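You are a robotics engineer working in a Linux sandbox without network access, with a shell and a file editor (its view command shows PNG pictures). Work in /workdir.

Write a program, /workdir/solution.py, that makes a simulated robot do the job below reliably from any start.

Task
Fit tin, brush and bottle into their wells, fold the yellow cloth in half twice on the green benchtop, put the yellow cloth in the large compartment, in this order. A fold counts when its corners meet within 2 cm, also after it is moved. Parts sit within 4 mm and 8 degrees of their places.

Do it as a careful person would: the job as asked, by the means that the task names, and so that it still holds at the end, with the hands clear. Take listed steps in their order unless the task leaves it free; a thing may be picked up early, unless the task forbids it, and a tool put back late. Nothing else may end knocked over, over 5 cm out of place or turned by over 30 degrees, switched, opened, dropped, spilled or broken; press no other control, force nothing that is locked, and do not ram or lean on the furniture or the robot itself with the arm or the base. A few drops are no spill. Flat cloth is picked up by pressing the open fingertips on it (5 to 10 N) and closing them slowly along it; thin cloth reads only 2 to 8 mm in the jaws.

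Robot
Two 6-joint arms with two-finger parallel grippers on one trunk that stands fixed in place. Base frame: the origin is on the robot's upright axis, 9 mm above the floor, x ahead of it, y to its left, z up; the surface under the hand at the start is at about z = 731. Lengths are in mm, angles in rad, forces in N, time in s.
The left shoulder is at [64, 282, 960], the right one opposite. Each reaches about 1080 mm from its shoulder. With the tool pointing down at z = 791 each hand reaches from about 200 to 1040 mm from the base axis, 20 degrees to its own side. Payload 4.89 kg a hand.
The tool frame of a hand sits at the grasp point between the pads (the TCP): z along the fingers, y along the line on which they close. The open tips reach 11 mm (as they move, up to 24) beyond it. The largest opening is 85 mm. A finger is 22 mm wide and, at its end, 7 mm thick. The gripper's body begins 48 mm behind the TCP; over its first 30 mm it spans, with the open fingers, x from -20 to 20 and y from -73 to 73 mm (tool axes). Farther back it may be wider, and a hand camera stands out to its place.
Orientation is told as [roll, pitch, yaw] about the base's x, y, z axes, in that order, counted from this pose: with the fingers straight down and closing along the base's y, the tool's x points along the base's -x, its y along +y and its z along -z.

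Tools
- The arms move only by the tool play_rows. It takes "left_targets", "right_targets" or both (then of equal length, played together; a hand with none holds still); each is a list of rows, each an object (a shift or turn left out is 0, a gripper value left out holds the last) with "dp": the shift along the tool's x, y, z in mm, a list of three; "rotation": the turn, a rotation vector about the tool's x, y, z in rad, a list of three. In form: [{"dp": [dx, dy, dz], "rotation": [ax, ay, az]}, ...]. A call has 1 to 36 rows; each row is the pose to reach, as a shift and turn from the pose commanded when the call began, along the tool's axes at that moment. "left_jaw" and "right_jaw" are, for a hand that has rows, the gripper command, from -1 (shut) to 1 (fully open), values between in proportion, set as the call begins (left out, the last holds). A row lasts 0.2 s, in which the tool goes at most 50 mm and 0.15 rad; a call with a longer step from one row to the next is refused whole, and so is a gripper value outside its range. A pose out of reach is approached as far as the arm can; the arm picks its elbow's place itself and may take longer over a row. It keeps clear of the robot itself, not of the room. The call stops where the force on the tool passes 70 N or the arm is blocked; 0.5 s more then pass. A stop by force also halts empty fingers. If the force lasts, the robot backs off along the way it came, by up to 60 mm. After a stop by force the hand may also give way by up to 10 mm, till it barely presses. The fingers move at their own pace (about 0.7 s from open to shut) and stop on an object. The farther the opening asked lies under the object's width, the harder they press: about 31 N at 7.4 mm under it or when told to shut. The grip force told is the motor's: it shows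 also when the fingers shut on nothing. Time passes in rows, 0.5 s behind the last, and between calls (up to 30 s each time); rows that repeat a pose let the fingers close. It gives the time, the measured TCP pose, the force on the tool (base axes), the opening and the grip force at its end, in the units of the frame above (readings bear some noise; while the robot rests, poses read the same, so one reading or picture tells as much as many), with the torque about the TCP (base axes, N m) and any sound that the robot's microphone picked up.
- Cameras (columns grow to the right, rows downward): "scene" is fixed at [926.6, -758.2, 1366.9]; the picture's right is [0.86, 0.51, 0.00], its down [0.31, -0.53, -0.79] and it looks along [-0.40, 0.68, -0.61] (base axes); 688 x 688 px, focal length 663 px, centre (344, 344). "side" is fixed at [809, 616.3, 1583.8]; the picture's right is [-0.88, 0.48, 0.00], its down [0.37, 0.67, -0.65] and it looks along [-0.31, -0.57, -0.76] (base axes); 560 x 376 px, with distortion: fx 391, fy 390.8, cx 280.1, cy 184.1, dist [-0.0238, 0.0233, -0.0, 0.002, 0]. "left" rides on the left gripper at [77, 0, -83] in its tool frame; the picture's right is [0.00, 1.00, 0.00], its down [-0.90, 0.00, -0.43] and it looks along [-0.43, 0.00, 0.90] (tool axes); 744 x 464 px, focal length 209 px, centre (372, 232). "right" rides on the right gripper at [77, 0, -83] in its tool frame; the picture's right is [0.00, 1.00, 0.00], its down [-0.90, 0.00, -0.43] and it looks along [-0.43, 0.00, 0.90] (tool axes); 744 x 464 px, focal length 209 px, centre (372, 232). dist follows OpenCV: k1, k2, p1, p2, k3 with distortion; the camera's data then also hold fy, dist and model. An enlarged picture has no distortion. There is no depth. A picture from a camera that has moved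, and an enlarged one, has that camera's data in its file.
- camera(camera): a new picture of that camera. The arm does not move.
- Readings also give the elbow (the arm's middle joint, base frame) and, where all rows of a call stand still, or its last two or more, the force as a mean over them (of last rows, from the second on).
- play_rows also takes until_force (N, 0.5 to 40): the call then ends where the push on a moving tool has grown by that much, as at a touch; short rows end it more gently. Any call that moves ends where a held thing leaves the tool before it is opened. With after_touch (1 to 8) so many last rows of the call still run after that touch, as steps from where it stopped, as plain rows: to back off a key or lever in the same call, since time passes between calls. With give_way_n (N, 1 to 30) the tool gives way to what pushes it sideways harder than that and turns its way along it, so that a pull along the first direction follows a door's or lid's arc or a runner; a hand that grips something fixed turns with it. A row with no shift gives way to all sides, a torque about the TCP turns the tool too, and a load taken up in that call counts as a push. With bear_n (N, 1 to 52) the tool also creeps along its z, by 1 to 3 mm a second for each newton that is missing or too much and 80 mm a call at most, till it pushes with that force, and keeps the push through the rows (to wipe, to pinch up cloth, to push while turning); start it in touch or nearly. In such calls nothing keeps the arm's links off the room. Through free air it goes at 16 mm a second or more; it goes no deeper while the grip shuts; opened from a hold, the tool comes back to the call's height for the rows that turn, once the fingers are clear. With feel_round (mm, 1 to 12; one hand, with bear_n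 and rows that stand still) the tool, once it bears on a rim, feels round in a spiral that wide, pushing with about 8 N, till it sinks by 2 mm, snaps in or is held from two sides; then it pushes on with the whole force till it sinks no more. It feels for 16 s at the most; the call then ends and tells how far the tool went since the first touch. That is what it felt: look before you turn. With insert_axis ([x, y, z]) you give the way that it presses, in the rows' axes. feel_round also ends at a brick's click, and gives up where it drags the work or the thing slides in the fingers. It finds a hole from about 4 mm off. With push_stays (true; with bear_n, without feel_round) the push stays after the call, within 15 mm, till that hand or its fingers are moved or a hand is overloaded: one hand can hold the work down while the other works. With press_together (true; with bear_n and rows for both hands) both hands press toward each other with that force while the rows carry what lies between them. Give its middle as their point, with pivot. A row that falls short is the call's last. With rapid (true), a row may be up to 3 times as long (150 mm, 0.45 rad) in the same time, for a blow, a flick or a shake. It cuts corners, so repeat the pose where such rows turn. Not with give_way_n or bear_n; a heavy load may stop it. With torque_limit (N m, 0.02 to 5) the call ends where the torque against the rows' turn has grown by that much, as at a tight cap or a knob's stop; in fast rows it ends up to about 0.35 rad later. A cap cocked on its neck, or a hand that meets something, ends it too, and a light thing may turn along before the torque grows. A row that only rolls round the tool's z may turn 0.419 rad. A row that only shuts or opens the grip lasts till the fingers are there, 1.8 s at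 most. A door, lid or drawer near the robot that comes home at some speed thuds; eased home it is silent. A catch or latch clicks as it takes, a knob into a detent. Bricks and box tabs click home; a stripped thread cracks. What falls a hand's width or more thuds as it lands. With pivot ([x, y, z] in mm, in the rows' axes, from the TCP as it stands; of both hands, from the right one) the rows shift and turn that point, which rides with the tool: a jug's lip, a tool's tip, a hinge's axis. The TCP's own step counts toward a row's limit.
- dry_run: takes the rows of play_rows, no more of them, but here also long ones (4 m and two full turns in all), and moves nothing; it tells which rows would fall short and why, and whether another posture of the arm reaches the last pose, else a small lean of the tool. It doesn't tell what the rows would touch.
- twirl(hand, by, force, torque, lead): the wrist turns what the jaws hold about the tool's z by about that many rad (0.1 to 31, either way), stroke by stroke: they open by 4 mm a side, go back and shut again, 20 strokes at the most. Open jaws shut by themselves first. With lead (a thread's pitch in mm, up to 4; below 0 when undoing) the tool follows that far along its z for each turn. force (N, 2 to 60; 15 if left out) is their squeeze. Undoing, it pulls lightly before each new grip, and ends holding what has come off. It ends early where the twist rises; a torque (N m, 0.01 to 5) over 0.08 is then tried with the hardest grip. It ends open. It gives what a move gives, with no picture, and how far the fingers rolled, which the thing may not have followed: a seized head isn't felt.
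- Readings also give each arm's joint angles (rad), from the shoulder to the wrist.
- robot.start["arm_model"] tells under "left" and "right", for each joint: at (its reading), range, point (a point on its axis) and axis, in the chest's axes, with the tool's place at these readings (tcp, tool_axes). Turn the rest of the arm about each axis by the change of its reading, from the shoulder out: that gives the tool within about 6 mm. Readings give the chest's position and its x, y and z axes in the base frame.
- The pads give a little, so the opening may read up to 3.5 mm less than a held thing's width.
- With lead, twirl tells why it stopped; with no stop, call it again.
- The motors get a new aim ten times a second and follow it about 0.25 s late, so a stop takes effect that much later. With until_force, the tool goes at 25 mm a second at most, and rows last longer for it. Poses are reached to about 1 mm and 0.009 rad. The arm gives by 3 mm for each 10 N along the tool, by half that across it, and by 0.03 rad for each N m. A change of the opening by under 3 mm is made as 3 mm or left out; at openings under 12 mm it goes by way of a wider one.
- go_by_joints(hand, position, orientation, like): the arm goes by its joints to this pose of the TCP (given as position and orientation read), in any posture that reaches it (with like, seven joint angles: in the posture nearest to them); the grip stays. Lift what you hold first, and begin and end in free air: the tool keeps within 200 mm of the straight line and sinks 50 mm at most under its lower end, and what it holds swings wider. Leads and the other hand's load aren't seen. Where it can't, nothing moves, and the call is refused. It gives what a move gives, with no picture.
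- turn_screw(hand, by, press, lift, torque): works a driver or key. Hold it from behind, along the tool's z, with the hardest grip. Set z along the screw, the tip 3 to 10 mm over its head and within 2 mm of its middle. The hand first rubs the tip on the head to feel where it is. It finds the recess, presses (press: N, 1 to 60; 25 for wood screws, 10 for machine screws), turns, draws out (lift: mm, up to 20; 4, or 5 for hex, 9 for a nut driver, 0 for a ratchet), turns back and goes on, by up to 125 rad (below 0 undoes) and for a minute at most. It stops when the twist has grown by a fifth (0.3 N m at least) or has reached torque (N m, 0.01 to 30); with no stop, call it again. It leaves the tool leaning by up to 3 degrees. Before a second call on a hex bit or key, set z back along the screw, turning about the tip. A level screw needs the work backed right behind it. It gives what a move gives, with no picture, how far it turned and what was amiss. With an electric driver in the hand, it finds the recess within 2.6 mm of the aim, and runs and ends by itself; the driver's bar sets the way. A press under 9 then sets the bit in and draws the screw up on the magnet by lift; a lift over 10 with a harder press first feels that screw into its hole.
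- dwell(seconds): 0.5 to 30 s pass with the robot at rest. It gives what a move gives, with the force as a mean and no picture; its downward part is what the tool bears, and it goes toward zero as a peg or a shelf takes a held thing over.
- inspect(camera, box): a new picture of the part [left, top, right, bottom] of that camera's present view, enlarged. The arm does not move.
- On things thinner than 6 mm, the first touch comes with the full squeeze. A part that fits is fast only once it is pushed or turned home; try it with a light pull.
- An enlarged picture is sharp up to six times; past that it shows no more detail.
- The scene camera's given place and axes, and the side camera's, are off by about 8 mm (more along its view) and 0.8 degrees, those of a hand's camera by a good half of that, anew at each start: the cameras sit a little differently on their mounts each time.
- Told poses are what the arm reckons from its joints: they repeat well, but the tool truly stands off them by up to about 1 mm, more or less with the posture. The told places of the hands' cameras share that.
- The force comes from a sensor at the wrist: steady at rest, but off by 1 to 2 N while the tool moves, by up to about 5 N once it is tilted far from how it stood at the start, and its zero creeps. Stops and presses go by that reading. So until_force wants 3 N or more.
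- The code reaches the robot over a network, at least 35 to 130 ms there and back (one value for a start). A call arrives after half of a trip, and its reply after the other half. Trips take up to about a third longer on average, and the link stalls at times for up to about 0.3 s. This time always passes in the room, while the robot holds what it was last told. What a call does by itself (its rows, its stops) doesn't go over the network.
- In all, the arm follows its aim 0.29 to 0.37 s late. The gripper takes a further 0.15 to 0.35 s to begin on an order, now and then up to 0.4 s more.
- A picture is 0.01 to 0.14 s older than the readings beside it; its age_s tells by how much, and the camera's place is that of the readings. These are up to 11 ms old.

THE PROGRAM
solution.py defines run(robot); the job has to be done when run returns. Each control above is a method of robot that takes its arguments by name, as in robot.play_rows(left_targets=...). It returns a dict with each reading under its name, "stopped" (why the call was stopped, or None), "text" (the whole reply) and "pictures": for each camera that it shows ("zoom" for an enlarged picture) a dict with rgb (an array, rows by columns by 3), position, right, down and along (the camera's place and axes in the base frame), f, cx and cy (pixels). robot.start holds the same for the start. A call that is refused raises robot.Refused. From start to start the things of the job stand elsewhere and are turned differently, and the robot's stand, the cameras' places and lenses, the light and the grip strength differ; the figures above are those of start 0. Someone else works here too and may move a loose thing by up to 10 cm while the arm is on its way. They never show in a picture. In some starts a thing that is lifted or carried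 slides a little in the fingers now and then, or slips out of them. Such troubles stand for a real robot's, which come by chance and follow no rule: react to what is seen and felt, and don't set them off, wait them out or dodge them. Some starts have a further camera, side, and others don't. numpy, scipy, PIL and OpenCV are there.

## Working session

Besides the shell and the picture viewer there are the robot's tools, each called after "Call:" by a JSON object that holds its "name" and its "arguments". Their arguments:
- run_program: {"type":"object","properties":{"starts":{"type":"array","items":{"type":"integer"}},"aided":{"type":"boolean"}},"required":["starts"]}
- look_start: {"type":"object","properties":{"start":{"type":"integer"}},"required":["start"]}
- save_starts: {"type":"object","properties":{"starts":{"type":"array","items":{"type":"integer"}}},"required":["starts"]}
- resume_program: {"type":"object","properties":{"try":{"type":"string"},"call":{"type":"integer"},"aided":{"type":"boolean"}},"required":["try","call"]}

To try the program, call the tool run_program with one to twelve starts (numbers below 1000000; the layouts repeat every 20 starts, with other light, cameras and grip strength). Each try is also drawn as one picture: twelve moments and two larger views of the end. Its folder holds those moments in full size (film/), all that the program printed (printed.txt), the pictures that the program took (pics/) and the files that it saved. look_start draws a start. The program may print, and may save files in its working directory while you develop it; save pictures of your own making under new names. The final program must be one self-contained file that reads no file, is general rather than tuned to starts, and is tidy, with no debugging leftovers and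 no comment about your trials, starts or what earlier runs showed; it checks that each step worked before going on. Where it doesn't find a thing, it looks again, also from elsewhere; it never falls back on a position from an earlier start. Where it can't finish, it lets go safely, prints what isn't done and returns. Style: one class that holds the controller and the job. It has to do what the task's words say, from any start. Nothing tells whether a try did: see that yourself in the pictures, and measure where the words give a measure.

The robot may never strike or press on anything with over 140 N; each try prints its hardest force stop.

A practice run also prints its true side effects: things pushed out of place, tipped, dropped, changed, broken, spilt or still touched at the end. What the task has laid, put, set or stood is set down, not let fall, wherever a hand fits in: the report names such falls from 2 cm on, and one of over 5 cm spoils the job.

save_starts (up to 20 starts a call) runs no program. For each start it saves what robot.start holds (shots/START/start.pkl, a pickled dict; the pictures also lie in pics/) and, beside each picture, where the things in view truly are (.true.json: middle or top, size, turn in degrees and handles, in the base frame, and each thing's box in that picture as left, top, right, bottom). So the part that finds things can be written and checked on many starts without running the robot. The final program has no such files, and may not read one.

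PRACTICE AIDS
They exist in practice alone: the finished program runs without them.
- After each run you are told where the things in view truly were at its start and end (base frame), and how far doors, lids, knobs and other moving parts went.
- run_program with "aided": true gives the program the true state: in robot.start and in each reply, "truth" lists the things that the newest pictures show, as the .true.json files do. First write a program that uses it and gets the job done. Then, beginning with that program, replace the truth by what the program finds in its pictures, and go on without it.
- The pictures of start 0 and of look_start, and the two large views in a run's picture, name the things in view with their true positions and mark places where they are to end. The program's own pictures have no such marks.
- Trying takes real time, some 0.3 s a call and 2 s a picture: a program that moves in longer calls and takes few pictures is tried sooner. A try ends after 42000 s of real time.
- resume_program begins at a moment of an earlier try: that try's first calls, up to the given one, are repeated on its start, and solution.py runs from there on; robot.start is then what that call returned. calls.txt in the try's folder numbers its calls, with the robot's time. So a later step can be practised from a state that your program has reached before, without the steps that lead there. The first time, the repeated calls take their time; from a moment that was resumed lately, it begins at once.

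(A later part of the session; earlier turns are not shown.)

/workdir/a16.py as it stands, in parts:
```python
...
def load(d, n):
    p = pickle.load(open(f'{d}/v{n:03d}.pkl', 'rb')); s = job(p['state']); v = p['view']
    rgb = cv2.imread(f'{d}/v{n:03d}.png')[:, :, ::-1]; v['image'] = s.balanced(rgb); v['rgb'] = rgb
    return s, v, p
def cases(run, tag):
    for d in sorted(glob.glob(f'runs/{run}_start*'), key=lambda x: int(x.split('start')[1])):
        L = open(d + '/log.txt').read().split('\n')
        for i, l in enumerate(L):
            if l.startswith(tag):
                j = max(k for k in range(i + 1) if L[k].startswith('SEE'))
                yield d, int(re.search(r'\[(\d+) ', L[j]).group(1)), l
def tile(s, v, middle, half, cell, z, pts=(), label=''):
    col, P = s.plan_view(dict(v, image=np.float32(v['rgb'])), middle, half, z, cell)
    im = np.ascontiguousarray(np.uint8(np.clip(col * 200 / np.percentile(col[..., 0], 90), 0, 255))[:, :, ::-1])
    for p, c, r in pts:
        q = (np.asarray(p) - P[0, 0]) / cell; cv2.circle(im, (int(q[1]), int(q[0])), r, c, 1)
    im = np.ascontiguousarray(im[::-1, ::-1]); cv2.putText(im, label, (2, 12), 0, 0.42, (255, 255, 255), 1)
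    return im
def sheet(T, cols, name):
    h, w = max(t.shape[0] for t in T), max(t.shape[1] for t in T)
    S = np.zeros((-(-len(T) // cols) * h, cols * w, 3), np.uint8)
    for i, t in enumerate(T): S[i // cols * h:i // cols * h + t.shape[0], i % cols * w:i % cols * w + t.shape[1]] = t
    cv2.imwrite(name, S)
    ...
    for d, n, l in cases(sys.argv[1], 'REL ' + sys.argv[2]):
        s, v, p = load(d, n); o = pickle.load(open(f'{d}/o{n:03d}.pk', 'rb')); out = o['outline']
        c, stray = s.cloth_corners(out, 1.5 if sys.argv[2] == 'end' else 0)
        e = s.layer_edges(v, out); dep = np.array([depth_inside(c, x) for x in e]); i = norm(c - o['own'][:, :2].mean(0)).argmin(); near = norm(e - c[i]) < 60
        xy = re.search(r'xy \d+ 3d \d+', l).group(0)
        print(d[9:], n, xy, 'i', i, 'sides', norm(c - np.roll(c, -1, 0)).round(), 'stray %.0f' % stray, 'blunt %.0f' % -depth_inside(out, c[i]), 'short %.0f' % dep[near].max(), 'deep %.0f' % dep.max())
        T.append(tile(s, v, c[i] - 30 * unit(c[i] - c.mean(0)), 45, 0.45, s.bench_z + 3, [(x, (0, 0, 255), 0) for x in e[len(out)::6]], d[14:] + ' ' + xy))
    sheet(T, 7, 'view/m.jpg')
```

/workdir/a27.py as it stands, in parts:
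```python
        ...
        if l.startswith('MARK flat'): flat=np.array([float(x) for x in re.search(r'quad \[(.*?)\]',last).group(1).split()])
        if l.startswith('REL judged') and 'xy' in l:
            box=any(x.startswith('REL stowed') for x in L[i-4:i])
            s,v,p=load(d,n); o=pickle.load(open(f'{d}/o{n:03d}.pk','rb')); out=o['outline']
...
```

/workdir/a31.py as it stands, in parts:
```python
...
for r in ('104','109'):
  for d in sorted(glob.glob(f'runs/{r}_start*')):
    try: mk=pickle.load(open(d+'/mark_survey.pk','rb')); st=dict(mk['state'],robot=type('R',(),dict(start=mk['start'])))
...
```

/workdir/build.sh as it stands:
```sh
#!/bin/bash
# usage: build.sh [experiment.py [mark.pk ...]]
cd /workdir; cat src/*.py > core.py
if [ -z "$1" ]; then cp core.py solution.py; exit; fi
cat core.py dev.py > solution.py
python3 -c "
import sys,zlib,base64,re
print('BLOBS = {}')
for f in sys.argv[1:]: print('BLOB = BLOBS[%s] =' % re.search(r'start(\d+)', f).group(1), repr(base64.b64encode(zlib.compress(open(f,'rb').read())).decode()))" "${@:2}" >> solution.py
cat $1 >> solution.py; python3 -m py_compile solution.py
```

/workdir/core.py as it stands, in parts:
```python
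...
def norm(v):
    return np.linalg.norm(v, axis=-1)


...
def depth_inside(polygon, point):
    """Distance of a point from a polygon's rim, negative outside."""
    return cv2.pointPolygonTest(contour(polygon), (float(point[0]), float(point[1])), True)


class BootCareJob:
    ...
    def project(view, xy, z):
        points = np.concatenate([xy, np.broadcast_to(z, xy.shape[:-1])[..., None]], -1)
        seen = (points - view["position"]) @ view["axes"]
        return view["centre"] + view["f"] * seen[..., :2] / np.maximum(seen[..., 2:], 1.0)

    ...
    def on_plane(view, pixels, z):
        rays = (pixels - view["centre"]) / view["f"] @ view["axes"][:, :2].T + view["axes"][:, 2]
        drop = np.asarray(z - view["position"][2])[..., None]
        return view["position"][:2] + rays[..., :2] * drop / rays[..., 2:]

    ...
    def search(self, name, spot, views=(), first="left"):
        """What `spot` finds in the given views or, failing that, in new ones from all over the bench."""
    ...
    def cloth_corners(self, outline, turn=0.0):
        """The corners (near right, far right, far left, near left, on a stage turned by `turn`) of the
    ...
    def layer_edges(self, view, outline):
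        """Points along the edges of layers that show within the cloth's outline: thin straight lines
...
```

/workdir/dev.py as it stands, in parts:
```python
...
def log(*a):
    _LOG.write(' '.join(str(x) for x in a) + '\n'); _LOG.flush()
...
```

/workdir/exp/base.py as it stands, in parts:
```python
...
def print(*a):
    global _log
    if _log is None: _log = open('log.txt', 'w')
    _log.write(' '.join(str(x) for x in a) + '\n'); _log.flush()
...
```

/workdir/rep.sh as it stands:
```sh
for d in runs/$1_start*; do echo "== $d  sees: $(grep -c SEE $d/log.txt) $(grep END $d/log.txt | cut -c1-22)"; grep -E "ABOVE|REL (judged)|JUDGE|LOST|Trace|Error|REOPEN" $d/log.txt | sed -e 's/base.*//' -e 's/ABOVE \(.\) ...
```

Call:
{"name": "run_program", "arguments": {"starts": [57,49,58,45,46,47,51,52,54,56,59,20], "aided": true}}

```text
start 57: the program ran to its end; ended at 756 s after 288 calls; force stops 0; side effects: none; picture: runs/110_start57/film.png
truly, at the start (base frame, mm): red balm tin middle [406.0, 412.0, 744.0], turned -70.0 degrees; boot brush middle [535.0, 393.0, 745.0], turned -87.0 degrees; small oil bottle middle [427.0, 196.0, 764.0], turned 128.0 degrees; yellow cloth middle [627.0, 370.0, 752.0], its own corners [[604.0, 487.0, 732.0], [617.0, 370.0, 732.0], [722.0, 263.0, 732.0], [560.0, 398.0, 732.0]], 25% lying open; green benchtop top [722.0, 71.0, 731.0], turned -84.0 degrees; large compartment top [564.0, -283.0, 735.0], turned -84.0 degrees; black care box middle [603.0, -278.0, 746.0], turned -84.0 degrees
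truly, at the end (base frame, mm): red balm tin middle [699.0, -200.0, 762.0], turned -36.0 degrees; boot brush middle [706.0, -280.0, 763.0], turned 96.0 degrees; small oil bottle middle [713.0, -348.0, 782.0], turned -106.0 degrees; yellow cloth middle [566.0, -288.0, 741.0], its own corners [[482.0, -219.0, 736.0], [483.0, -230.0, 742.0], [488.0, -217.0, 740.0], [484.0, -224.0, 738.0]], 26% lying open; green benchtop top [722.0, 71.0, 731.0], turned -84.0 degrees; large compartment top [564.0, -283.0, 735.0], turned -84.0 degrees; cone spring middle [721.0, -904.0, 762.0], turned -84.0 degrees

start 49: the program ran to its end; ended at 685 s after 255 calls; force stops 0; side effects: none; picture: runs/110_start49/film.png
truly, at the start (base frame, mm): red balm tin middle [490.0, 304.0, 749.0], turned -18.0 degrees; boot brush middle [509.0, 182.0, 751.0], turned -135.0 degrees; small oil bottle middle [426.0, -58.0, 770.0], turned -17.0 degrees; yellow cloth middle [691.0, 160.0, 757.0], its own corners [[706.0, 282.0, 738.0], [651.0, 163.0, 743.0], [747.0, 20.0, 738.0], [602.0, 196.0, 738.0]], 30% lying open; green benchtop top [727.0, -160.0, 737.0], turned -95.0 degrees; large compartment top [501.0, -474.0, 741.0], turned -95.0 degrees; black care box middle [541.0, -478.0, 752.0], turned -95.0 degrees
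truly, at the end (base frame, mm): red balm tin middle [650.0, -421.0, 767.0], turned -163.0 degrees; boot brush middle [642.0, -500.0, 769.0], turned 85.0 degrees; small oil bottle middle [635.0, -569.0, 788.0], turned -142.0 degrees; yellow cloth middle [497.0, -473.0, 745.0], its own corners [[433.0, -395.0, 744.0], [428.0, -393.0, 742.0], [429.0, -396.0, 748.0], [435.0, -389.0, 750.0]], 26% lying open; green benchtop top [727.0, -160.0, 737.0], turned -95.0 degrees; large compartment top [501.0, -474.0, 741.0], turned -95.0 degrees; black care box middle [541.0, -478.0, 752.0], turned -95.0 degrees

start 58: the program ran to its end; ended at 2071 s after 764 calls; force stops 0; side effects: none; picture: runs/110_start58/film.png
truly, at the start (base frame, mm): red balm tin middle [509.0, 326.0, 759.0], turned 32.0 degrees; boot brush middle [447.0, 66.0, 760.0], turned -43.0 degrees; small oil bottle middle [443.0, 196.0, 779.0], turned 77.0 degrees; yellow cloth middle [712.0, 58.0, 766.0], its own corners [[769.0, 191.0, 756.0], [702.0, 45.0, 747.0], [758.0, -41.0, 779.0], [667.0, 89.0, 747.0]], 20% lying open; green benchtop top [704.0, -174.0, 746.0], turned -97.0 degrees; large compartment top [471.0, -483.0, 750.0], turned -97.0 degrees; black care box middle [511.0, -488.0, 761.0], turned -97.0 degrees
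truly, at the end (base frame, mm): red balm tin middle [622.0, -432.0, 777.0], turned -97.0 degrees; boot brush middle [612.0, -512.0, 778.0], turned -97.0 degrees; small oil bottle middle [604.0, -580.0, 797.0], turned -68.0 degrees; yellow cloth middle [620.0, 136.0, 750.0], its own corners [[768.0, 220.0, 754.0], [771.0, 214.0, 754.0], [459.0, 194.0, 753.0], [464.0, 198.0, 756.0]], 50% lying open; green benchtop top [704.0, -174.0, 746.0], turned -97.0 degrees; large compartment top [471.0, -483.0, 750.0], turned -97.0 degrees; black care box middle [511.0, -488.0, 761.0], turned -97.0 degrees
Stopped, as time cap. Not done: folding the cloth twice, putting it into the large compartment.

start 45: the program ran to its end; ended at 728 s after 292 calls; force stops 0; side effects: none; picture: runs/110_start45/film.png
truly, at the start (base frame, mm): red balm tin middle [408.0, 463.0, 745.0], turned -81.0 degrees; boot brush middle [518.0, 260.0, 746.0], turned 65.0 degrees; small oil bottle middle [447.0, 398.0, 765.0], turned -127.0 degrees; yellow cloth middle [661.0, 397.0, 750.0], its own corners [[655.0, 551.0, 733.0], [651.0, 394.0, 733.0], [760.0, 289.0, 733.0], [572.0, 398.0, 737.0]], 31% lying open; green benchtop top [769.0, 146.0, 732.0], turned -78.0 degrees; large compartment top [650.0, -222.0, 736.0], turned -78.0 degrees; black care box middle [689.0, -214.0, 747.0], turned -78.0 degrees
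truly, at the end (base frame, mm): red balm tin middle [775.0, -125.0, 763.0], turned -14.0 degrees; boot brush middle [793.0, -203.0, 764.0], turned -77.0 degrees; small oil bottle middle [807.0, -270.0, 783.0], turned 110.0 degrees; yellow cloth middle [652.0, -227.0, 742.0], its own corners [[560.0, -172.0, 737.0], [563.0, -172.0, 745.0], [558.0, -176.0, 746.0], [561.0, -182.0, 749.0]], 24% lying open; green benchtop top [769.0, 146.0, 732.0], turned -78.0 degrees; large compartment top [650.0, -222.0, 736.0], turned -78.0 degrees

start 46: the program ran to its end; ended at 1027 s after 408 calls; force stops 0; side effects: none; picture: runs/110_start46/film.png
truly, at the start (base frame, mm): red balm tin middle [578.0, 584.0, 743.0], turned 2.0 degrees; boot brush middle [542.0, 415.0, 745.0], turned -42.0 degrees; small oil bottle middle [530.0, 292.0, 764.0], turned -160.0 degrees; yellow cloth middle [712.0, 398.0, 749.0], its own corners [[642.0, 492.0, 732.0], [693.0, 392.0, 732.0], [860.0, 345.0, 732.0], [628.0, 363.0, 732.0]], 30% lying open; green benchtop top [827.0, 205.0, 731.0], turned -77.0 degrees; large compartment top [712.0, -166.0, 735.0], turned -77.0 degrees; black care box middle [751.0, -157.0, 746.0], turned -77.0 degrees
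truly, at the end (base frame, mm): red balm tin middle [836.0, -67.0, 761.0], turned 75.0 degrees; boot brush middle [855.0, -145.0, 763.0], turned -77.0 degrees; small oil bottle middle [870.0, -212.0, 782.0], turned 75.0 degrees; yellow cloth middle [707.0, -166.0, 739.0], its own corners [[621.0, -112.0, 741.0], [618.0, -114.0, 739.0], [615.0, -115.0, 748.0], [618.0, -108.0, 746.0]], 26% lying open; green benchtop top [827.0, 205.0, 731.0], turned -77.0 degrees; large compartment top [712.0, -166.0, 735.0], turned -77.0 degrees

start 47: the program ran to its end; ended at 732 s after 274 calls; force stops 0; side effects: none; picture: runs/110_start47/film.png
truly, at the start (base frame, mm): red balm tin middle [418.0, 394.0, 745.0], turned -27.0 degrees; boot brush middle [400.0, 174.0, 746.0], turned -174.0 degrees; small oil bottle middle [362.0, 96.0, 765.0], turned -62.0 degrees; yellow cloth middle [579.0, 266.0, 754.0], its own corners [[534.0, 379.0, 734.0], [537.0, 259.0, 733.0], [706.0, 198.0, 733.0], [491.0, 245.0, 734.0]], 28% lying open; green benchtop top [666.0, 54.0, 732.0], turned -81.0 degrees; large compartment top [526.0, -307.0, 736.0], turned -81.0 degrees; black care box middle [565.0, -301.0, 747.0], turned -81.0 degrees
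truly, at the end (base frame, mm): red balm tin middle [657.0, -217.0, 763.0], turned -166.0 degrees; boot brush middle [669.0, -297.0, 764.0], turned 99.0 degrees; small oil bottle middle [680.0, -366.0, 783.0], turned 170.0 degrees; yellow cloth middle [521.0, -306.0, 740.0], its own corners [[436.0, -243.0, 739.0], [439.0, -245.0, 745.0], [439.0, -241.0, 744.0], [439.0, -242.0, 742.0]], 26% lying open; green benchtop top [666.0, 54.0, 732.0], turned -81.0 degrees; large compartment top [526.0, -307.0, 736.0], turned -81.0 degrees

start 51: the program ran to its end; ended at 815 s after 307 calls; force stops 0; side effects: none; picture: runs/110_start51/film.png
truly, at the start (base frame, mm): red balm tin middle [584.0, 553.0, 749.0], turned 93.0 degrees; boot brush middle [572.0, 142.0, 750.0], turned 104.0 degrees; small oil bottle middle [523.0, 289.0, 769.0], turned 174.0 degrees; yellow cloth middle [732.0, 376.0, 761.0], its own corners [[670.0, 472.0, 737.0], [728.0, 362.0, 737.0], [844.0, 292.0, 742.0], [680.0, 380.0, 748.0]], 19% lying open; green benchtop top [807.0, 65.0, 736.0], turned -85.0 degrees; large compartment top [640.0, -285.0, 740.0], turned -85.0 degrees; black care box middle [680.0, -281.0, 751.0], turned -85.0 degrees
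truly, at the end (base frame, mm): red balm tin middle [777.0, -205.0, 767.0], turned 161.0 degrees; boot brush middle [784.0, -286.0, 768.0], turned -85.0 degrees; small oil bottle middle [790.0, -353.0, 787.0], turned 42.0 degrees; yellow cloth middle [638.0, -304.0, 750.0], its own corners [[555.0, -245.0, 745.0], [547.0, -253.0, 745.0], [545.0, -251.0, 746.0], [555.0, -253.0, 742.0]], 24% lying open; green benchtop top [807.0, 65.0, 736.0], turned -85.0 degrees; large compartment top [640.0, -285.0, 740.0], turned -85.0 degrees

start 52: the program ran to its end; ended at 1398 s after 525 calls; force stops 0; side effects: none; picture: runs/110_start52/film.png
truly, at the start (base frame, mm): red balm tin middle [554.0, 332.0, 755.0], turned -122.0 degrees; boot brush middle [435.0, 129.0, 756.0], turned 151.0 degrees; small oil bottle middle [511.0, 62.0, 775.0], turned -63.0 degrees; yellow cloth middle [684.0, 113.0, 760.0], its own corners [[716.0, 224.0, 743.0], [668.0, 117.0, 743.0], [726.0, -37.0, 743.0], [637.0, 152.0, 743.0]], 28% lying open; green benchtop top [696.0, -180.0, 742.0], turned -96.0 degrees; large compartment top [467.0, -492.0, 746.0], turned -96.0 degrees; black care box middle [506.0, -496.0, 757.0], turned -96.0 degrees
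truly, at the end (base frame, mm): red balm tin middle [621.0, -439.0, 773.0], turned 117.0 degrees; boot brush middle [611.0, -518.0, 774.0], turned 82.0 degrees; small oil bottle middle [601.0, -588.0, 793.0], turned 165.0 degrees; yellow cloth middle [473.0, -494.0, 752.0], its own corners [[407.0, -407.0, 751.0], [407.0, -418.0, 750.0], [404.0, -417.0, 749.0], [410.0, -415.0, 759.0]], 25% lying open; green benchtop top [696.0, -180.0, 742.0], turned -96.0 degrees; large compartment top [471.0, -487.0, 746.0], turned -98.0 degrees; black care box middle [511.0, -493.0, 757.0], turned -98.0 degrees

start 54: the program ran to its end; ended at 2052 s after 789 calls; force stops 0; side effects: none; picture: runs/110_start54/film.png
truly, at the start (base frame, mm): red balm tin middle [672.0, 276.0, 762.0], turned 129.0 degrees; boot brush middle [533.0, 233.0, 764.0], turned 138.0 degrees; small oil bottle middle [486.0, -105.0, 783.0], turned 115.0 degrees; yellow cloth middle [725.0, 6.0, 773.0], its own corners [[736.0, 123.0, 751.0], [721.0, 1.0, 751.0], [783.0, -85.0, 760.0], [666.0, 45.0, 751.0]], 23% lying open; green benchtop top [748.0, -240.0, 750.0], turned -100.0 degrees; large compartment top [497.0, -535.0, 754.0], turned -100.0 degrees; black care box middle [536.0, -542.0, 765.0], turned -100.0 degrees
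truly, at the end (base frame, mm): red balm tin middle [650.0, -493.0, 780.0], turned 13.0 degrees; boot brush middle [636.0, -573.0, 782.0], turned 80.0 degrees; small oil bottle middle [624.0, -641.0, 801.0], turned -7.0 degrees; yellow cloth middle [633.0, -31.0, 752.0], its own corners [[760.0, -208.0, 751.0], [463.0, -152.0, 763.0], [506.0, 144.0, 751.0], [798.0, 68.0, 751.0]], 98% lying open; green benchtop top [748.0, -240.0, 750.0], turned -100.0 degrees; large compartment top [497.0, -535.0, 754.0], turned -100.0 degrees; black care box middle [536.0, -543.0, 765.0], turned -100.0 degrees
Stopped, as time cap. Not done: folding the cloth twice, putting it into the large compartment.

start 56: the program ran to its end; ended at 650 s after 248 calls; force stops 0; side effects: none; picture: runs/110_start56/film.png
truly, at the start (base frame, mm): red balm tin middle [491.0, 459.0, 755.0], turned 96.0 degrees; boot brush middle [530.0, 76.0, 756.0], turned -158.0 degrees; small oil bottle middle [449.0, 292.0, 775.0], turned 45.0 degrees; yellow cloth middle [678.0, 311.0, 763.0], its own corners [[623.0, 450.0, 743.0], [637.0, 297.0, 743.0], [810.0, 242.0, 743.0], [587.0, 265.0, 743.0]], 30% lying open; green benchtop top [760.0, 91.0, 742.0], turned -80.0 degrees; large compartment top [625.0, -273.0, 746.0], turned -80.0 degrees; black care box middle [664.0, -266.0, 757.0], turned -80.0 degrees
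truly, at the end (base frame, mm): red balm tin middle [754.0, -182.0, 773.0], turned 2.0 degrees; boot brush middle [767.0, -261.0, 774.0], turned 100.0 degrees; small oil bottle middle [779.0, -328.0, 793.0], turned -87.0 degrees; yellow cloth middle [617.0, -276.0, 750.0], its own corners [[524.0, -219.0, 752.0], [529.0, -223.0, 747.0], [533.0, -217.0, 749.0], [530.0, -215.0, 751.0]], 26% lying open; green benchtop top [760.0, 91.0, 742.0], turned -80.0 degrees; large compartment top [625.0, -273.0, 746.0], turned -80.0 degrees

start 59: the program ran to its end; ended at 2155 s after 850 calls; force stops 0; side effects: none; picture: runs/110_start59/film.png
truly, at the start (base frame, mm): red balm tin middle [386.0, 344.0, 747.0], turned -136.0 degrees; boot brush middle [438.0, 3.0, 748.0], turned -159.0 degrees; small oil bottle middle [555.0, 134.0, 767.0], turned 29.0 degrees; yellow cloth middle [600.0, 255.0, 754.0], its own corners [[574.0, 378.0, 737.0], [599.0, 251.0, 735.0], [705.0, 143.0, 735.0], [518.0, 275.0, 744.0]], 29% lying open; green benchtop top [714.0, 61.0, 734.0], turned -82.0 degrees; large compartment top [570.0, -299.0, 738.0], turned -82.0 degrees; black care box middle [610.0, -293.0, 749.0], turned -82.0 degrees
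truly, at the end (base frame, mm): red balm tin middle [702.0, -211.0, 765.0], turned 85.0 degrees; boot brush middle [714.0, -291.0, 766.0], turned 98.0 degrees; small oil bottle middle [723.0, -360.0, 785.0], turned -108.0 degrees; yellow cloth middle [665.0, 74.0, 736.0], its own corners [[800.0, 251.0, 735.0], [821.0, -45.0, 735.0], [536.0, -97.0, 735.0], [510.0, 188.0, 758.0]], 100% lying open; green benchtop top [714.0, 61.0, 734.0], turned -82.0 degrees; large compartment top [570.0, -299.0, 738.0], turned -82.0 degrees
Stopped, as time cap. Not done: folding the cloth twice, putting it into the large compartment.

start 20: the program ran to its end; ended at 700 s after 279 calls; force stops 0; side effects: none; picture: runs/110_start20/film.png
truly, at the start (base frame, mm): red balm tin middle [557.0, 405.0, 743.0], turned 30.0 degrees; boot brush middle [581.0, 296.0, 745.0], turned 75.0 degrees; small oil bottle middle [532.0, 163.0, 764.0], turned -27.0 degrees; yellow cloth middle [764.0, 230.0, 752.0], its own corners [[713.0, 371.0, 736.0], [737.0, 219.0, 731.0], [889.0, 146.0, 731.0], [675.0, 188.0, 731.0]], 28% lying open; green benchtop top [816.0, -4.0, 731.0], turned -86.0 degrees; large compartment top [644.0, -351.0, 735.0], turned -86.0 degrees; black care box middle [684.0, -348.0, 746.0], turned -86.0 degrees
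truly, at the end (base frame, mm): red balm tin middle [781.0, -274.0, 761.0], turned -86.0 degrees; boot brush middle [788.0, -353.0, 763.0], turned -86.0 degrees; small oil bottle middle [792.0, -423.0, 782.0], turned -153.0 degrees; yellow cloth middle [641.0, -350.0, 739.0], its own corners [[564.0, -278.0, 746.0], [562.0, -279.0, 735.0], [567.0, -275.0, 740.0], [570.0, -278.0, 742.0]], 26% lying open; green benchtop top [816.0, -4.0, 731.0], turned -86.0 degrees; large compartment top [644.0, -351.0, 735.0], turned -86.0 degrees
```

```bash
cd /workdir; bash rep.sh 110
```

```text
== runs/110_start20  sees: 8 END 700.3 real 983.615
Al 7.2 z 4 Ar 2.1 z 0
 (0 0 0) (7 -1 6) (10 -3 9) (0 0 2)  J -4.1
 (0 0 0) (6 -2 3) (4 -3 5) (7 4 8) xy 8 3d 11  J -9.6
 (0 0 4) (4 -5 9) (1 -8 11) (1 -2 15) xy 8 3d 11  J -7.6
== runs/110_start45  sees: 8 END 727.6 real 1033.14
Al 9.5 z 7 Ar 6.7 z 4
 (0 0 1) (-3 -4 14) (8 2 9) (0 0 8)  J -7.5
 (0 0 1) (2 0 10) (-2 6 10) (-6 10 11) xy 12 3d 15  J -5.8
 (0 0 5) (-1 -3 13) (-3 3 14) (-10 2 17) xy 10 3d 15  J -1.9
== runs/110_start46  sees: 13 END 1026.5 real 1467.3
Al -1.8 z 2 Ar 26.7 z 20 Al -1.0 z 2 Ar 26.9 z 20 Al 21.8 z 16 Al 4.1 z 2 Ar 11.9 z 6
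 (0 0 6) (-1 -5 18) (4 1 4) (0 0 2)  J -6.3
 (0 0 2) (3 -1 4) (11 5 8) (6 9 12) xy 11 3d 15  J -9.6
 (0 0 8) (1 -3 10) (6 -1 16) (0 3 18) xy 7 3d 9  J -5.2
== runs/110_start47  sees: 8 END 732.3 real 1117.71
Al 24.9 z 16 Al 6.8 z 0 Ar 0.5 z 0
 (0 0 2) (1 -2 7) (7 2 15) (0 0 13)  J -6.5
 (0 0 1) (2 0 3) (5 5 4) (4 7 5) xy 7 3d 8  J -7.9
 (0 0 6) (1 -3 9) (2 -3 11) (-2 -3 12) xy 4 3d 7  J -5.9
== runs/110_start49  sees: 8 END 685.4 real 1014.74
Al 2.9 z 1 Ar 16.7 z 13 Al 5.5 z 2 Ar 5.1 z 1
 (0 0 2) (0 -5 10) (7 2 13) (0 0 3)  J -8.1
 (0 0 1) (0 -2 3) (9 -1 8) (4 5 6) xy 9 3d 11  J -6.4
 (0 0 5) (-2 -5 7) (5 -7 13) (-3 -1 11) xy 9 3d 11  J -5.5
== runs/110_start51  sees: 10 END 815.0 real 1284.71
Al 3.0 z 0 Ar 6.0 z 0
 (0 0 0) (14 -4 14) (13 0 12) (0 0 6)  J -3.3
 (0 0 0) (14 0 4) (7 8 4) (13 11 4) xy 16 3d 17  J -8.3
 (0 0 6) (8 -2 8) (2 8 8) (4 9 10) xy 11 3d 11  J -7.8
== runs/110_start52  sees: 22 END 1398.0 real 2346.5
Al 9.0 z 0 Ar 9.1 z 0
 (0 0 6) (-1 -7 7) (2 3 7) (0 0 8)  J -3.7
 (0 0 6) (-7 -4 7) (-225 213 0) (-239 182 3) xy 309 3d 309  J -2.7
 (0 0 5) (1 -4 6) (6 3 20) (-9 -16 26) xy 23 3d 27  J 20.7
REOPEN Al 3.1 z 0 Ar 10.1 z 0
 (0 0 6) (-2 2 6) (-3 2 10) (0 0 5)  J -6.0
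 (0 0 0) (-2 2 1) (10 3 0) (6 2 7) xy 12 3d 12  J -6.5
 (0 0 6) (-1 -3 7) (10 -2 8) (3 -6 16) xy 11 3d 11  J -0.1
== runs/110_start54  sees: 34 END 2052.3 real 3318.0
Al 14.9 z 6 Al 20.8 z 11 Al 6.5 z 1 Ar 3.4 z 1
 (0 0 4) (-2 4 4) (7 1 21) (0 0 14)  J -7.5
 (0 0 2) (0 3 3) (11 12 1) (-6 15 15) xy 17 3d 22  J 1.4
 (0 0 7) (-4 -1 8) (3 -6 14) (-16 -1 16) xy 19 3d 19  J 15.4
REOPEN Al 1.6 z 1 Ar 15.4 z 1 Al 7.1 z 1 Ar 12.2 z 8
 (0 0 9) (6 -1 15) (40 -13 26) (0 0 1)  J 16.1
LOST
REOPEN
== runs/110_start56  sees: 7 END 649.7 real 937.244
Al 4.4 z 2 Ar 2.4 z 0
 (0 0 0) (4 -5 12) (14 -8 26) (0 0 0)  J -6.7
 (0 0 0) (8 -4 2) (13 -2 2) (12 6 4) xy 13 3d 13  J -9.9
 (0 0 4) (5 -5 6) (8 -3 8) (5 4 10) xy 9 3d 9  J -4.8
== runs/110_start57  sees: 7 END 755.8 real 1032.67
Al 0.7 z 1 Ar 4.0 z 0
 (0 0 0) (-12 -3 2) (-5 -4 8) (0 0 9)  J -6.7
 (0 0 0) (-9 -3 2) (4 5 8) (-7 14 8) xy 17 3d 18  J -0.8
 (0 0 4) (-5 -1 6) (1 -6 8) (-11 0 10) xy 13 3d 14  J -0.3
== runs/110_start58  sees: 31 END 2070.9 real 3319.7
Al 4.4 z -0 Ar 6.9 z -0
 (0 0 4) (-2 1 4) (-15 5 20) (0 0 2)  J -5.0
 (0 0 2) (-1 1 4) (9 10 2) (-7 9 4) xy 16 3d 16  J -1.9
 (0 0 6) (0 -1 6) (12 3 6) (-3 1 10) xy 15 3d 15  J 1.1
REOPEN Al 3.2 z -0 Ar 6.0 z -0
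 (0 0 4) (-1 2 14) (5 2 6) (0 0 6)  J -8.7
 (0 0 0) (2 5 6) (8 6 8) (-4 8 6) xy 12 3d 12  J 7.9
REOPEN Al 19.7 z 14 Al 18.5 z 14 Al 7.1 z 2 Ar 16.1 z 10 Al 21.1 z 14 Al 5.8 z -0 Ar 17.0 z 10 Al 8.7 z -0 Ar 9.6 z -0
== runs/110_start59  sees: 39 END 2155.1 real 3384.2
Al 8.9 z 7 Ar 2.8 z 2
 (0 0 9) (-14 -19 35) (6 0 11) (0 0 3)  J 6.5
LOST
REOPEN Al 21.1 z 2
```

```bash
cd /workdir && ./build.sh; cat > a32.py <<'EOF'
from a16 import *
np.set_printoptions(precision=0,suppress=True,linewidth=200)
T=[]; lim=float(sys.argv[1])
for r in sys.argv[2:]:
  for d in sorted(glob.glob(f'runs/{r}_start*')):
    L=open(d+'/log.txt').read().split('\n')
    for i,l in enumerate(L):
        if l.startswith('SEE'): last=l; n=int(re.search(r'\[(\d+) ',l).group(1))
        if l.startswith('REL judged') and (float(L[i+1][6:])>lim or '309' in l):
            box=any(x.startswith('REL stowed') for x in L[i-4:i])
            s,v,p=load(d,n); o=pickle.load(open(f'{d}/o{n:03d}.pk','rb')); out=o['outline']
            c,stray=s.cloth_corners(out,1.57 if box else 0); S=np.roll(c,-1,0)-c
            e=s.layer_edges(v,out); dep=np.array([depth_inside(c,x) for x in e]); near=norm(e-c[2])<60
            print(d[5:],n,'box' if box else 'ben',l[11:l.index('base')],norm(S),'stray %.0f short %.0f deep %.0f'%(stray,dep[near].max(),dep.max()),'blunt %.0f'%-depth_inside(out,c[2]),L[i+1][6:])
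            own=s.on_plane(v,s.project(v,o['own'][:,:2],o['own'][:,2]),s.bench_z+3)
            m=re.search(r'xy \d+ 3d \d+',l)
            T.append(tile(s,v,c.mean(0),110 if m else 180,0.7 if m else 1.15,s.bench_z+3,[(x,(255,0,0),2) for x in own]+[(x,(0,0,255),0) for x in e[len(out)::5]],d[14:]+' '+(m.group(0) if m else '')+' J'+L[i+1][6:]))
sheet(T,5,'view/m.jpg')
EOF
python3 a32.py -1.5 104 109 110
```

```text
104_start31 350 box (0 0 4) (-1 -4 6) (5 -9 12) (-5 -4 12) xy 11 3d 13  [143. 146. 168. 158.] stray 26 short 11 deep 20 blunt 10 0.0
104_start38 264 box (0 0 4) (-1 -1 10) (1 -1 12) (-14 -4 22) xy 15 3d 23  [150. 165. 165. 156.] stray 6 short 13 deep 28 blunt 6 -1.0
109_start41 252 ben (0 0 1) (7 2 3) (8 1 2) (0 0 1)  [323. 159. 322. 154.] stray 35 short 4 deep 22 blunt 5 9.0
109_start49 349 ben (0 0 1) (-3 -1 3) (5 9 20) (-6 10 15) xy 12 3d 21  [161. 167. 165. 156.] stray 11 short 15 deep 15 blunt 1 1.0
110_start52 352 ben (0 0 6) (-7 -4 7) (-225 213 0) (-239 182 3) xy 309 3d 309  [319. 156. 311. 160.] stray 18 short 10 deep 21 blunt 5 -2.7
110_start52 366 ben (0 0 5) (1 -4 6) (6 3 20) (-9 -16 26) xy 23 3d 27  [162. 162. 161. 160.] stray 5 short 33 deep 33 blunt -0 20.7
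110_start52 518 box (0 0 6) (-1 -3 7) (10 -2 8) (3 -6 16) xy 11 3d 11  [149. 162. 172. 157.] stray 6 short 10 deep 17 blunt 6 -0.1
110_start54 291 ben (0 0 2) (0 3 3) (11 12 1) (-6 15 15) xy 17 3d 22  [166. 169. 159. 158.] stray 14 short 14 deep 14 blunt 6 1.4
110_start54 312 box (0 0 7) (-4 -1 8) (3 -6 14) (-16 -1 16) xy 19 3d 19  [145. 163. 166. 156.] stray 7 short 28 deep 28 blunt 7 15.4
110_start54 755 ben (0 0 9) (6 -1 15) (40 -13 26) (0 0 1)  [319. 160. 323. 155.] stray 18 short 2 deep 28 blunt 3 16.1
110_start57 260 ben (0 0 0) (-9 -3 2) (4 5 8) (-7 14 8) xy 17 3d 18  [161. 172. 163. 157.] stray 16 short 8 deep 14 blunt 11 -0.8
110_start57 281 box (0 0 4) (-5 -1 6) (1 -6 8) (-11 0 10) xy 13 3d 14  [147. 162. 165. 158.] stray 5 short 12 deep 13 blunt 5 -0.3
110_start58 373 box (0 0 6) (0 -1 6) (12 3 6) (-3 1 10) xy 15 3d 15  [138. 170. 173. 160.] stray 8 short 13 deep 43 blunt 8 1.1
110_start58 498 ben (0 0 0) (2 5 6) (8 6 8) (-4 8 6) xy 12 3d 12  [161. 162. 158. 161.] stray 6 short 20 deep 20 blunt 3 7.9
110_start59 538 ben (0 0 9) (-14 -19 35) (6 0 11) (0 0 3)  [322. 159. 314. 157.] stray 17 short 19 deep 20 blunt 2 6.5
```

View /workdir/view/m.jpg

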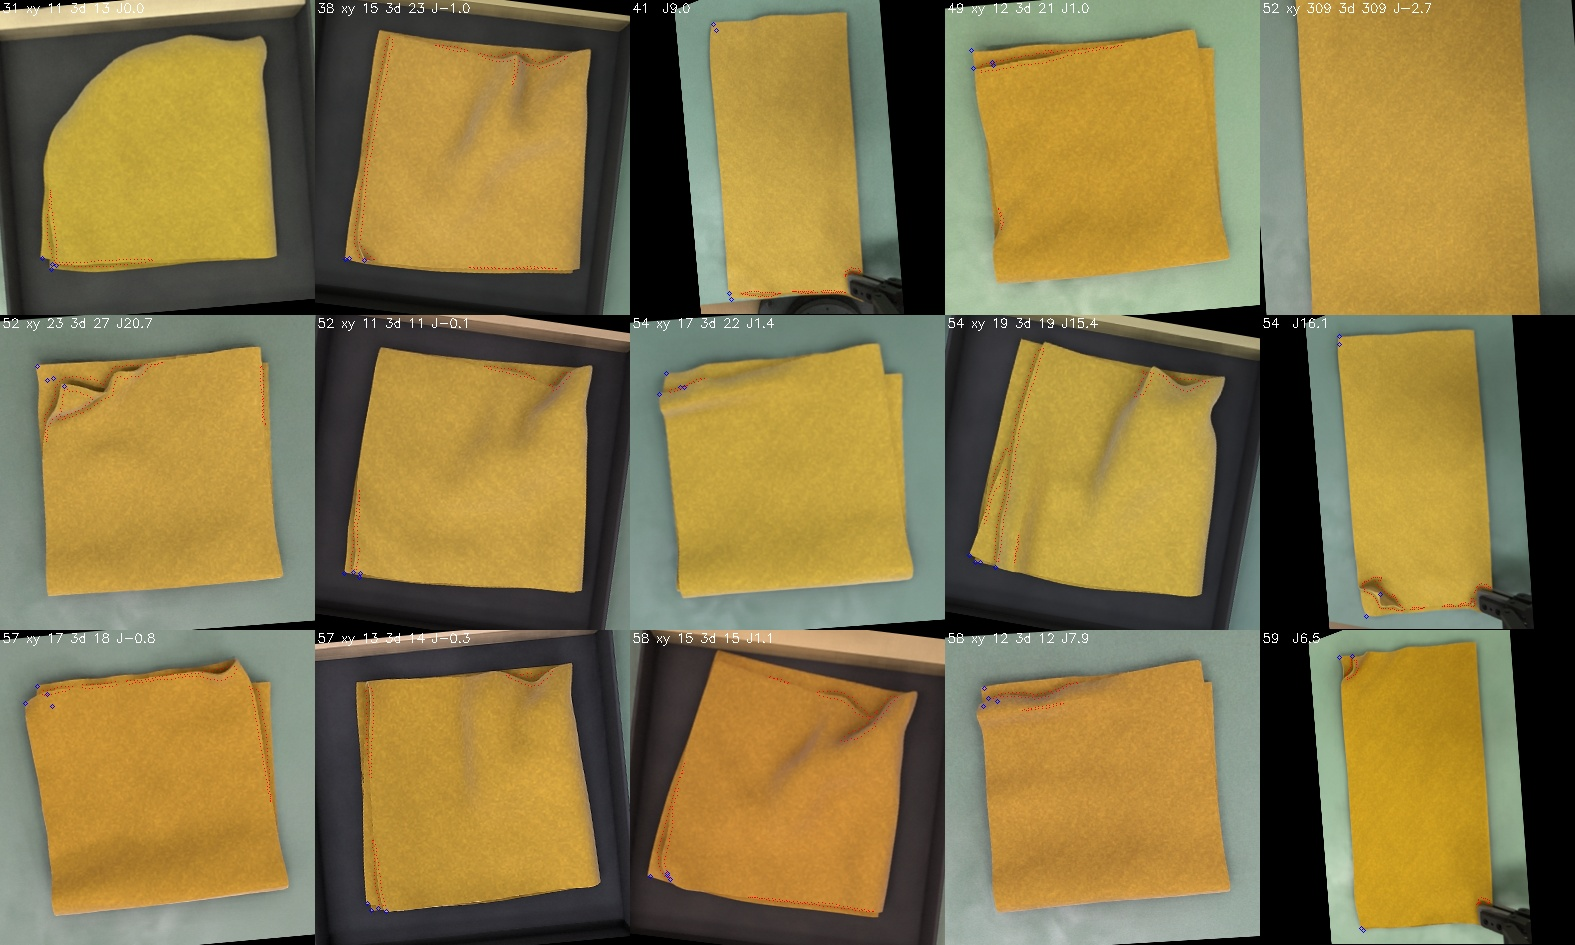

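```bash
cd /workdir && cat > sp.sh <<'EOF'
sed -n '/MARK parts/,$p' runs/$1/log.txt | grep -E "^SEE|pinch|lay_out|trail|iron|ABOVE|REOPEN|JUDGE|STOP|TEXT" | sed -E 's/SEE \[([0-9]+) [0-9]+s\] \(\S+ \S+ (\S+)\) \(\S+ \S+ (\S+)\) \(\S+ \S+ (\S+)\) \(\S+ \S+ (\S+)\) open (\S+) quad \[[^]]*\] stray/@\1 o\6 z\2,\3,\4,\5 s/; s/pinch \[([^]]*)\].*/\1/; s/lay_out True.*/L/; s/lay_out False.*/FAIL/; s/ABOVE (.)[a-z]+ [0-9]+ curl (\S+).*/A\1\2/' | tr -d "'\n" | sed -E 's/\. +/ /g; s/ +/ /g' | tr '@' '\n'; echo
EOF
for s in 59 54 58; do echo == $s; bash sp.sh 110_start$s; done
```

```text
== 59

111 o0.29 z4,2,2,11 s 28 [28 16 27 -2.] l3:0, r2:6 L
127 o0.61 z2,5,2,18 s 20 [ 5 10 12 -11.] l1:57, r2:45 L
143 o0.79 z2,2,2,18 s 16 [-1 16 5 5.] l0:3, r3:9 L
160 o0.98 z11,2,4,2 s 19 [15 3 19 3.] iron iron
189 o0.99 z11,2,3,2 s 17 [10 4 17 3.] iron
206 o1.0 z11,2,3,2 s 18 [ 6 3 18 2.] iron
223 o1.0 z11,2,3,2 s 18 [ 3 3 18 2.] l1:14, r2:2 L
239 o0.91 z2,3,10,2 s 29 [ 3 6 1 29.] l0:13, r3:31 L
255 o0.89 z17,2,2,18 s 27 [ 7 5 27 4.] l3:31, r2:2 L
271 o0.9 z14,2,2,21 s 29 [ 6 29 2 1.] l0:21, r3:24 L
287 o0.89 z14,2,2,22 s 29 [ 0 6 29 1.] l1:20, r2:1 L
303 o0.91 z2,3,13,2 s 35 [ 4 1 3 35.] l0:14, r3:14 L
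320 o0.94 z19,2,2,24 s 29 [29 4 29 0.] iron iron
347 o0.96 z20,2,2,10 s 23 [ 2 4 23 -1.] iron
362 o0.96 z20,2,2,10 s 24 [ 2 3 24 -1.] l1:24, r2:2 L
378 o0.92 z2,7,13,2 s 33 [ 6 2 2 33.] l3:14, r2:3 L
394 o0.89 z13,2,2,14 s 28 [ 7 28 3 8.] l0:22, r3:22 L
410 o0.88 z28,2,2,13 s 30 [ 5 6 30 -4.] l1:19, r2:3 L
426 o0.91 z2,7,13,2 s 34 [ 6 4 -0 34.] l0:13, r3:13 L
442 o0.92 z20,2,2,17 s 37 [37 5 29 7.] l1:19, r2:2 L
458 o0.96 z6,6,15,2 s 36 [ 6 9 3 36.] iron iron iron
499 o0.99 z7,24,7,2 s 23 [ 4 3 2 23.] iron
516 o0.99 z7,29,8,2 s 9 [5 3 2 9.]Al8.9Ar2.8
538 o0.5 z9,35,11,3 s 17 [17 3 2 4.]JUDGE 6.5REOPEN
546 o0.51 z9,35,11,3 s 5 [-0 2 2 5.] None trail
557 o0.29 z14,43,2,3 s 25 [ 8 8 15 16.] l0:2, r2:125 L
573 o0.31 z17,10,3,2 s 26 [ 7 3 -11 26.] l0:99, r3:2 L
590 o0.64 z10,2,3,16 s 19 [11 1 7 13.] l1:3, r2:1 L
606 o0.97 z16,18,13,2 s 24 [ 1 19 2 24.] STOP 618 stopped in row 5 (right hand): the held thing left the tool; the commanded pose is now the measured one iron iron
635 o0.97 z16,18,12,2 s 24 [ 1 20 1 24.] l0:4, r3:20 L
651 o0.97 z3,2,2,4 s 31 [31 3 23 3.] STOP 662 stopped in row 5 (left hand): the held thing left the tool; the commanded pose is now the measured one iron iron
678 o0.99 z2,2,2,25 s 24 [17 3 24 4.] iron
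695 o0.99 z2,2,2,26 s 24 [18 3 24 3.] l1:21, r2:2 L
711 o0.97 z9,11,13,2 s 30 [ 7 16 4 30.] iron iron iron
752 o0.99 z8,26,11,3 s 19 [ 4 18 3 19.] iron
769 o0.99 z8,26,11,2 s 19 [ 4 19 3 19.] l0:2, r3:18 L
786 o0.98 z2,2,2,4 s 28 [28 4 17 2.] iron iron
815 o0.99 z2,2,2,25 s 17 [14 4 17 2.] iron
832 o0.99 z2,2,2,26 s 16 [16 4 15 -0.]Al21.1 l3:14, r2:2 L
== 54

133 o0.23 z1,1,10,1 s 101 l3:1, r2:3 L
149 o0.85 z1,1,11,23 s 31 [ 18 10 7 -11.] l0:2, r1:1 L
166 o0.98 z12,16,1,14 s 22 [22 4 14 5.] iron iron
195 o0.99 z9,18,1,6 s 7 [4 5 7 4.]Al14.9 iron
216 o0.99 z9,18,1,11 s 6 [4 5 6 4.]Al20.8 l3:6, r2:2 L
238 o0.99 z1,1,13,12 s 12 [ 4 3 6 12.] iron
253 o0.99 z1,1,13,1 s 6 [4 3 6 5.]Al6.5Ar3.4
277 o0.51 z4,14,21,4 s 16 [14 1 4 3.]JUDGE -7.5
291 o0.27 z2,15,1,3 s 14 [ 1 14 6 1.]JUDGE 1.4
312 o0.25 z7,16,14,8 s 7 [ 6 -2 2 7.]JUDGE 15.4REOPEN
315 o0.25 z7,16,14,8 s 10 [ 2 10 1 9.] None trail
326 o0.34 z1,4,36,1 s 30 [30 25 13 5.] l3:2, r1:0 FAIL trail
345 o0.43 z1,3,27,5 s 24 [24 7 15 14.] l3:26, r2:38 L
361 o0.4 z1,1,26,3 s 47 [-6 47 22 1.] l3:12, r1:65 FAIL trail
380 o0.44 z1,13,1,5 s 48 [28 48 19 18.] l3:31, r1:83 FAIL trail
399 o0.4 z1,1,7,1 s 44 [44 21 11 9.] l3:25, r1:69 L
416 o0.7 z1,1,3,1 s 32 [ 7 28 5 32.] l3:30, r0:1 L
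433 o0.95 z8,1,1,16 s 27 [ 5 7 8 27.] iron iron iron
474 o0.96 z8,1,5,14 s 27 [ 5 2 7 27.] l2:1, r1:1
486 o0.95 z8,1,3,14 s 28 [ 4 17 8 28.] iron iron iron
527 o0.97 z8,1,1,14 s 27 [ 5 9 6 27.] iron
542 o0.95 z8,1,1,15 s 28 [ 5 4 7 28.] l2:3, r1:2 FAIL trail
560 o0.46 z1,17,35,1 s 13 [ 8 13 0 12.] l2:69, r1:37 L
582 o0.64 z1,19,4,30 s 49 [49 7 26 -4.] l2:0, r1:48 L
600 o0.92 z1,1,1,1 s 33 [23 2 33 6.] l3:30, r0:2 L
616 o0.96 z13,1,1,18 s 31 [ 3 10 3 31.] iron iron
644 o0.95 z12,1,1,22 s 11 [ 6 11 3 4.]Al1.6Ar15.4 l1:0, r0:3 L
670 o0.98 z1,14,1,1 s 27 [ 3 27 5 11.] iron iron
697 o1.0 z1,11,1,1 s 30 [ 2 30 2 2.] l2:2, r3:30 L
714 o0.98 z8,1,10,2 s 33 [33 3 5 3.] iron
731 o0.99 z8,1,10,23 s 13 [13 3 4 3.]Al7.1Ar12.2
755 o0.51 z1,9,15,26 s 18 [16 3 3 7.]JUDGE 16.1REOPEN
761 o0.51 z1,9,15,27 s 9 [7 4 2 9.] None trail
774 o0.36 z4,1,3,3 s 16 [13 11 16 3.] l2:0, r1:1 L
== 58

143 o0.2 z8,0,32,0 s 31 [31 -1 -3 7.] l0:2, r2:9 FAIL trail
162 o0.36 z0,0,0,0 s 24 [23 13 12 1.] l0:0, r1:25 L
178 o0.45 z32,0,16,0 s 47 [4 9 1 2.] l1:26, r2:3 L
194 o0.48 z32,0,6,0 s 24 [ 0 10 11 1.] l3:39, r2:2 L
210 o0.96 z4,0,0,0 s 28 [ 3 10 6 28.] iron iron iron
252 o0.98 z2,0,0,0 s 24 [ 3 4 3 24.] l0:1, r1:3 L
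268 o0.92 z8,10,0,24 s 11 [ 8 -2 11 5.] STOP 274 stopped in row 1 (right hand): the held thing left the tool; the commanded pose is now the measured one l3:26, r2:13 L
285 o0.95 z0,0,18,0 s 13 [-0 3 6 13.] iron iron
314 o0.98 z0,0,18,0 s 7 [-1 3 3 7.]Al4.4Ar6.9
338 o0.5 z4,2,20,4 s 16 [16 3 2 2.]JUDGE -5.0
352 o0.27 z2,4,2,4 s 15 [ 1 15 8 1.]JUDGE -1.9
373 o0.25 z6,10,6,6 s 8 [ 6 -2 2 8.]JUDGE 1.1REOPEN
376 o0.25 z6,10,6,6 s 8 [2 2 1 8.] None trail
387 o0.26 z2,18,24,18 s 16 [15 16 3 7.] l0:90, r3:85 L
403 o0.47 z2,10,0,6 s 27 [-1 4 22 18.] l3:0, r2:1 L
419 o0.97 z0,0,4,12 s 10 [ 3 8 8 10.] iron iron iron
460 o0.98 z0,0,2,10 s 5 [4 5 2 2.]Al3.2Ar6.0
484 o0.51 z4,6,6,14 s 17 [17 2 1 1.]JUDGE -8.7
498 o0.26 z0,6,8,6 s 6 [-0 6 3 2.]JUDGE 7.9REOPEN
502 o0.26 z0,6,8,6 s 7 [2 7 2 2.] None trail
515 o0.3 z0,0,0,4 s 31 [ 3 23 28 8.] l1:9, r0:122 L
532 o0.69 z2,0,6,10 s 35 [-12 2 9 35.] l2:0, r3:1 L
548 o0.98 z6,16,4,6 s 10 [ 9 3 10 2.] iron iron
577 o0.98 z6,14,2,0 s 6 [6 2 2 3.]Al19.7 iron
598 o0.98 z6,14,4,0 s 5 [5 2 1 2.]Al18.5 l1:5, r0:2 L
619 o0.98 z4,0,2,10 s 3 [1 3 3 3.]Al7.1Ar16.1 l2:2, r3:2 L
645 o0.99 z2,14,10,0 s 10 [10 3 2 3.] iron
662 o0.99 z2,14,8,0 s 4 [4 3 3 4.]Al21.1 l1:4, r0:2 L
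683 o0.98 z2,0,0,10 s 6 [0 4 6 4.]Al5.8Ar17.0 l0:2, r3:3 L
709 o0.98 z2,0,0,12 s 8 [8 6 5 5.] iron iron
738 o0.99 z2,0,0,8 s 6 [0 6 6 5.]Al8.7Ar9.6
```

```bash
cd /workdir && cat a19.py; python3 a19.py 110_start59:150:520 110_start54:430:545 110_start54:600:735
```

```text
from a16 import *
T = []
for d in sys.argv[1:]:
    d, a, b = d.split(':'); d = 'runs/' + d
    L = open(d + '/log.txt').read().split('\n')
    for i, l in enumerate(L):
        if l.startswith('SEE'):
            n = int(re.search(r'\[(\d+) ', l).group(1))
            if not int(a) <= n <= int(b): continue
            s, v, p = load(d, n); o = pickle.load(open(f'{d}/o{n:03d}.pk', 'rb')); out = o['outline']
            nxt = [x.strip() for x in L[i + 1:i + 2]][0]
            T.append(tile(s, v, out.mean(0), 215, 2.3, s.bench_z + 3, [(t[:2], c, 4) for t, c in zip(o['own'], ((0, 0, 255), (0, 160, 0), (255, 0, 0), (255, 0, 255)))], f'{n} ' + nxt.replace("'", '').replace('pinch', '')[:18]))
sheet(T, 8, 'view/m.jpg')
```

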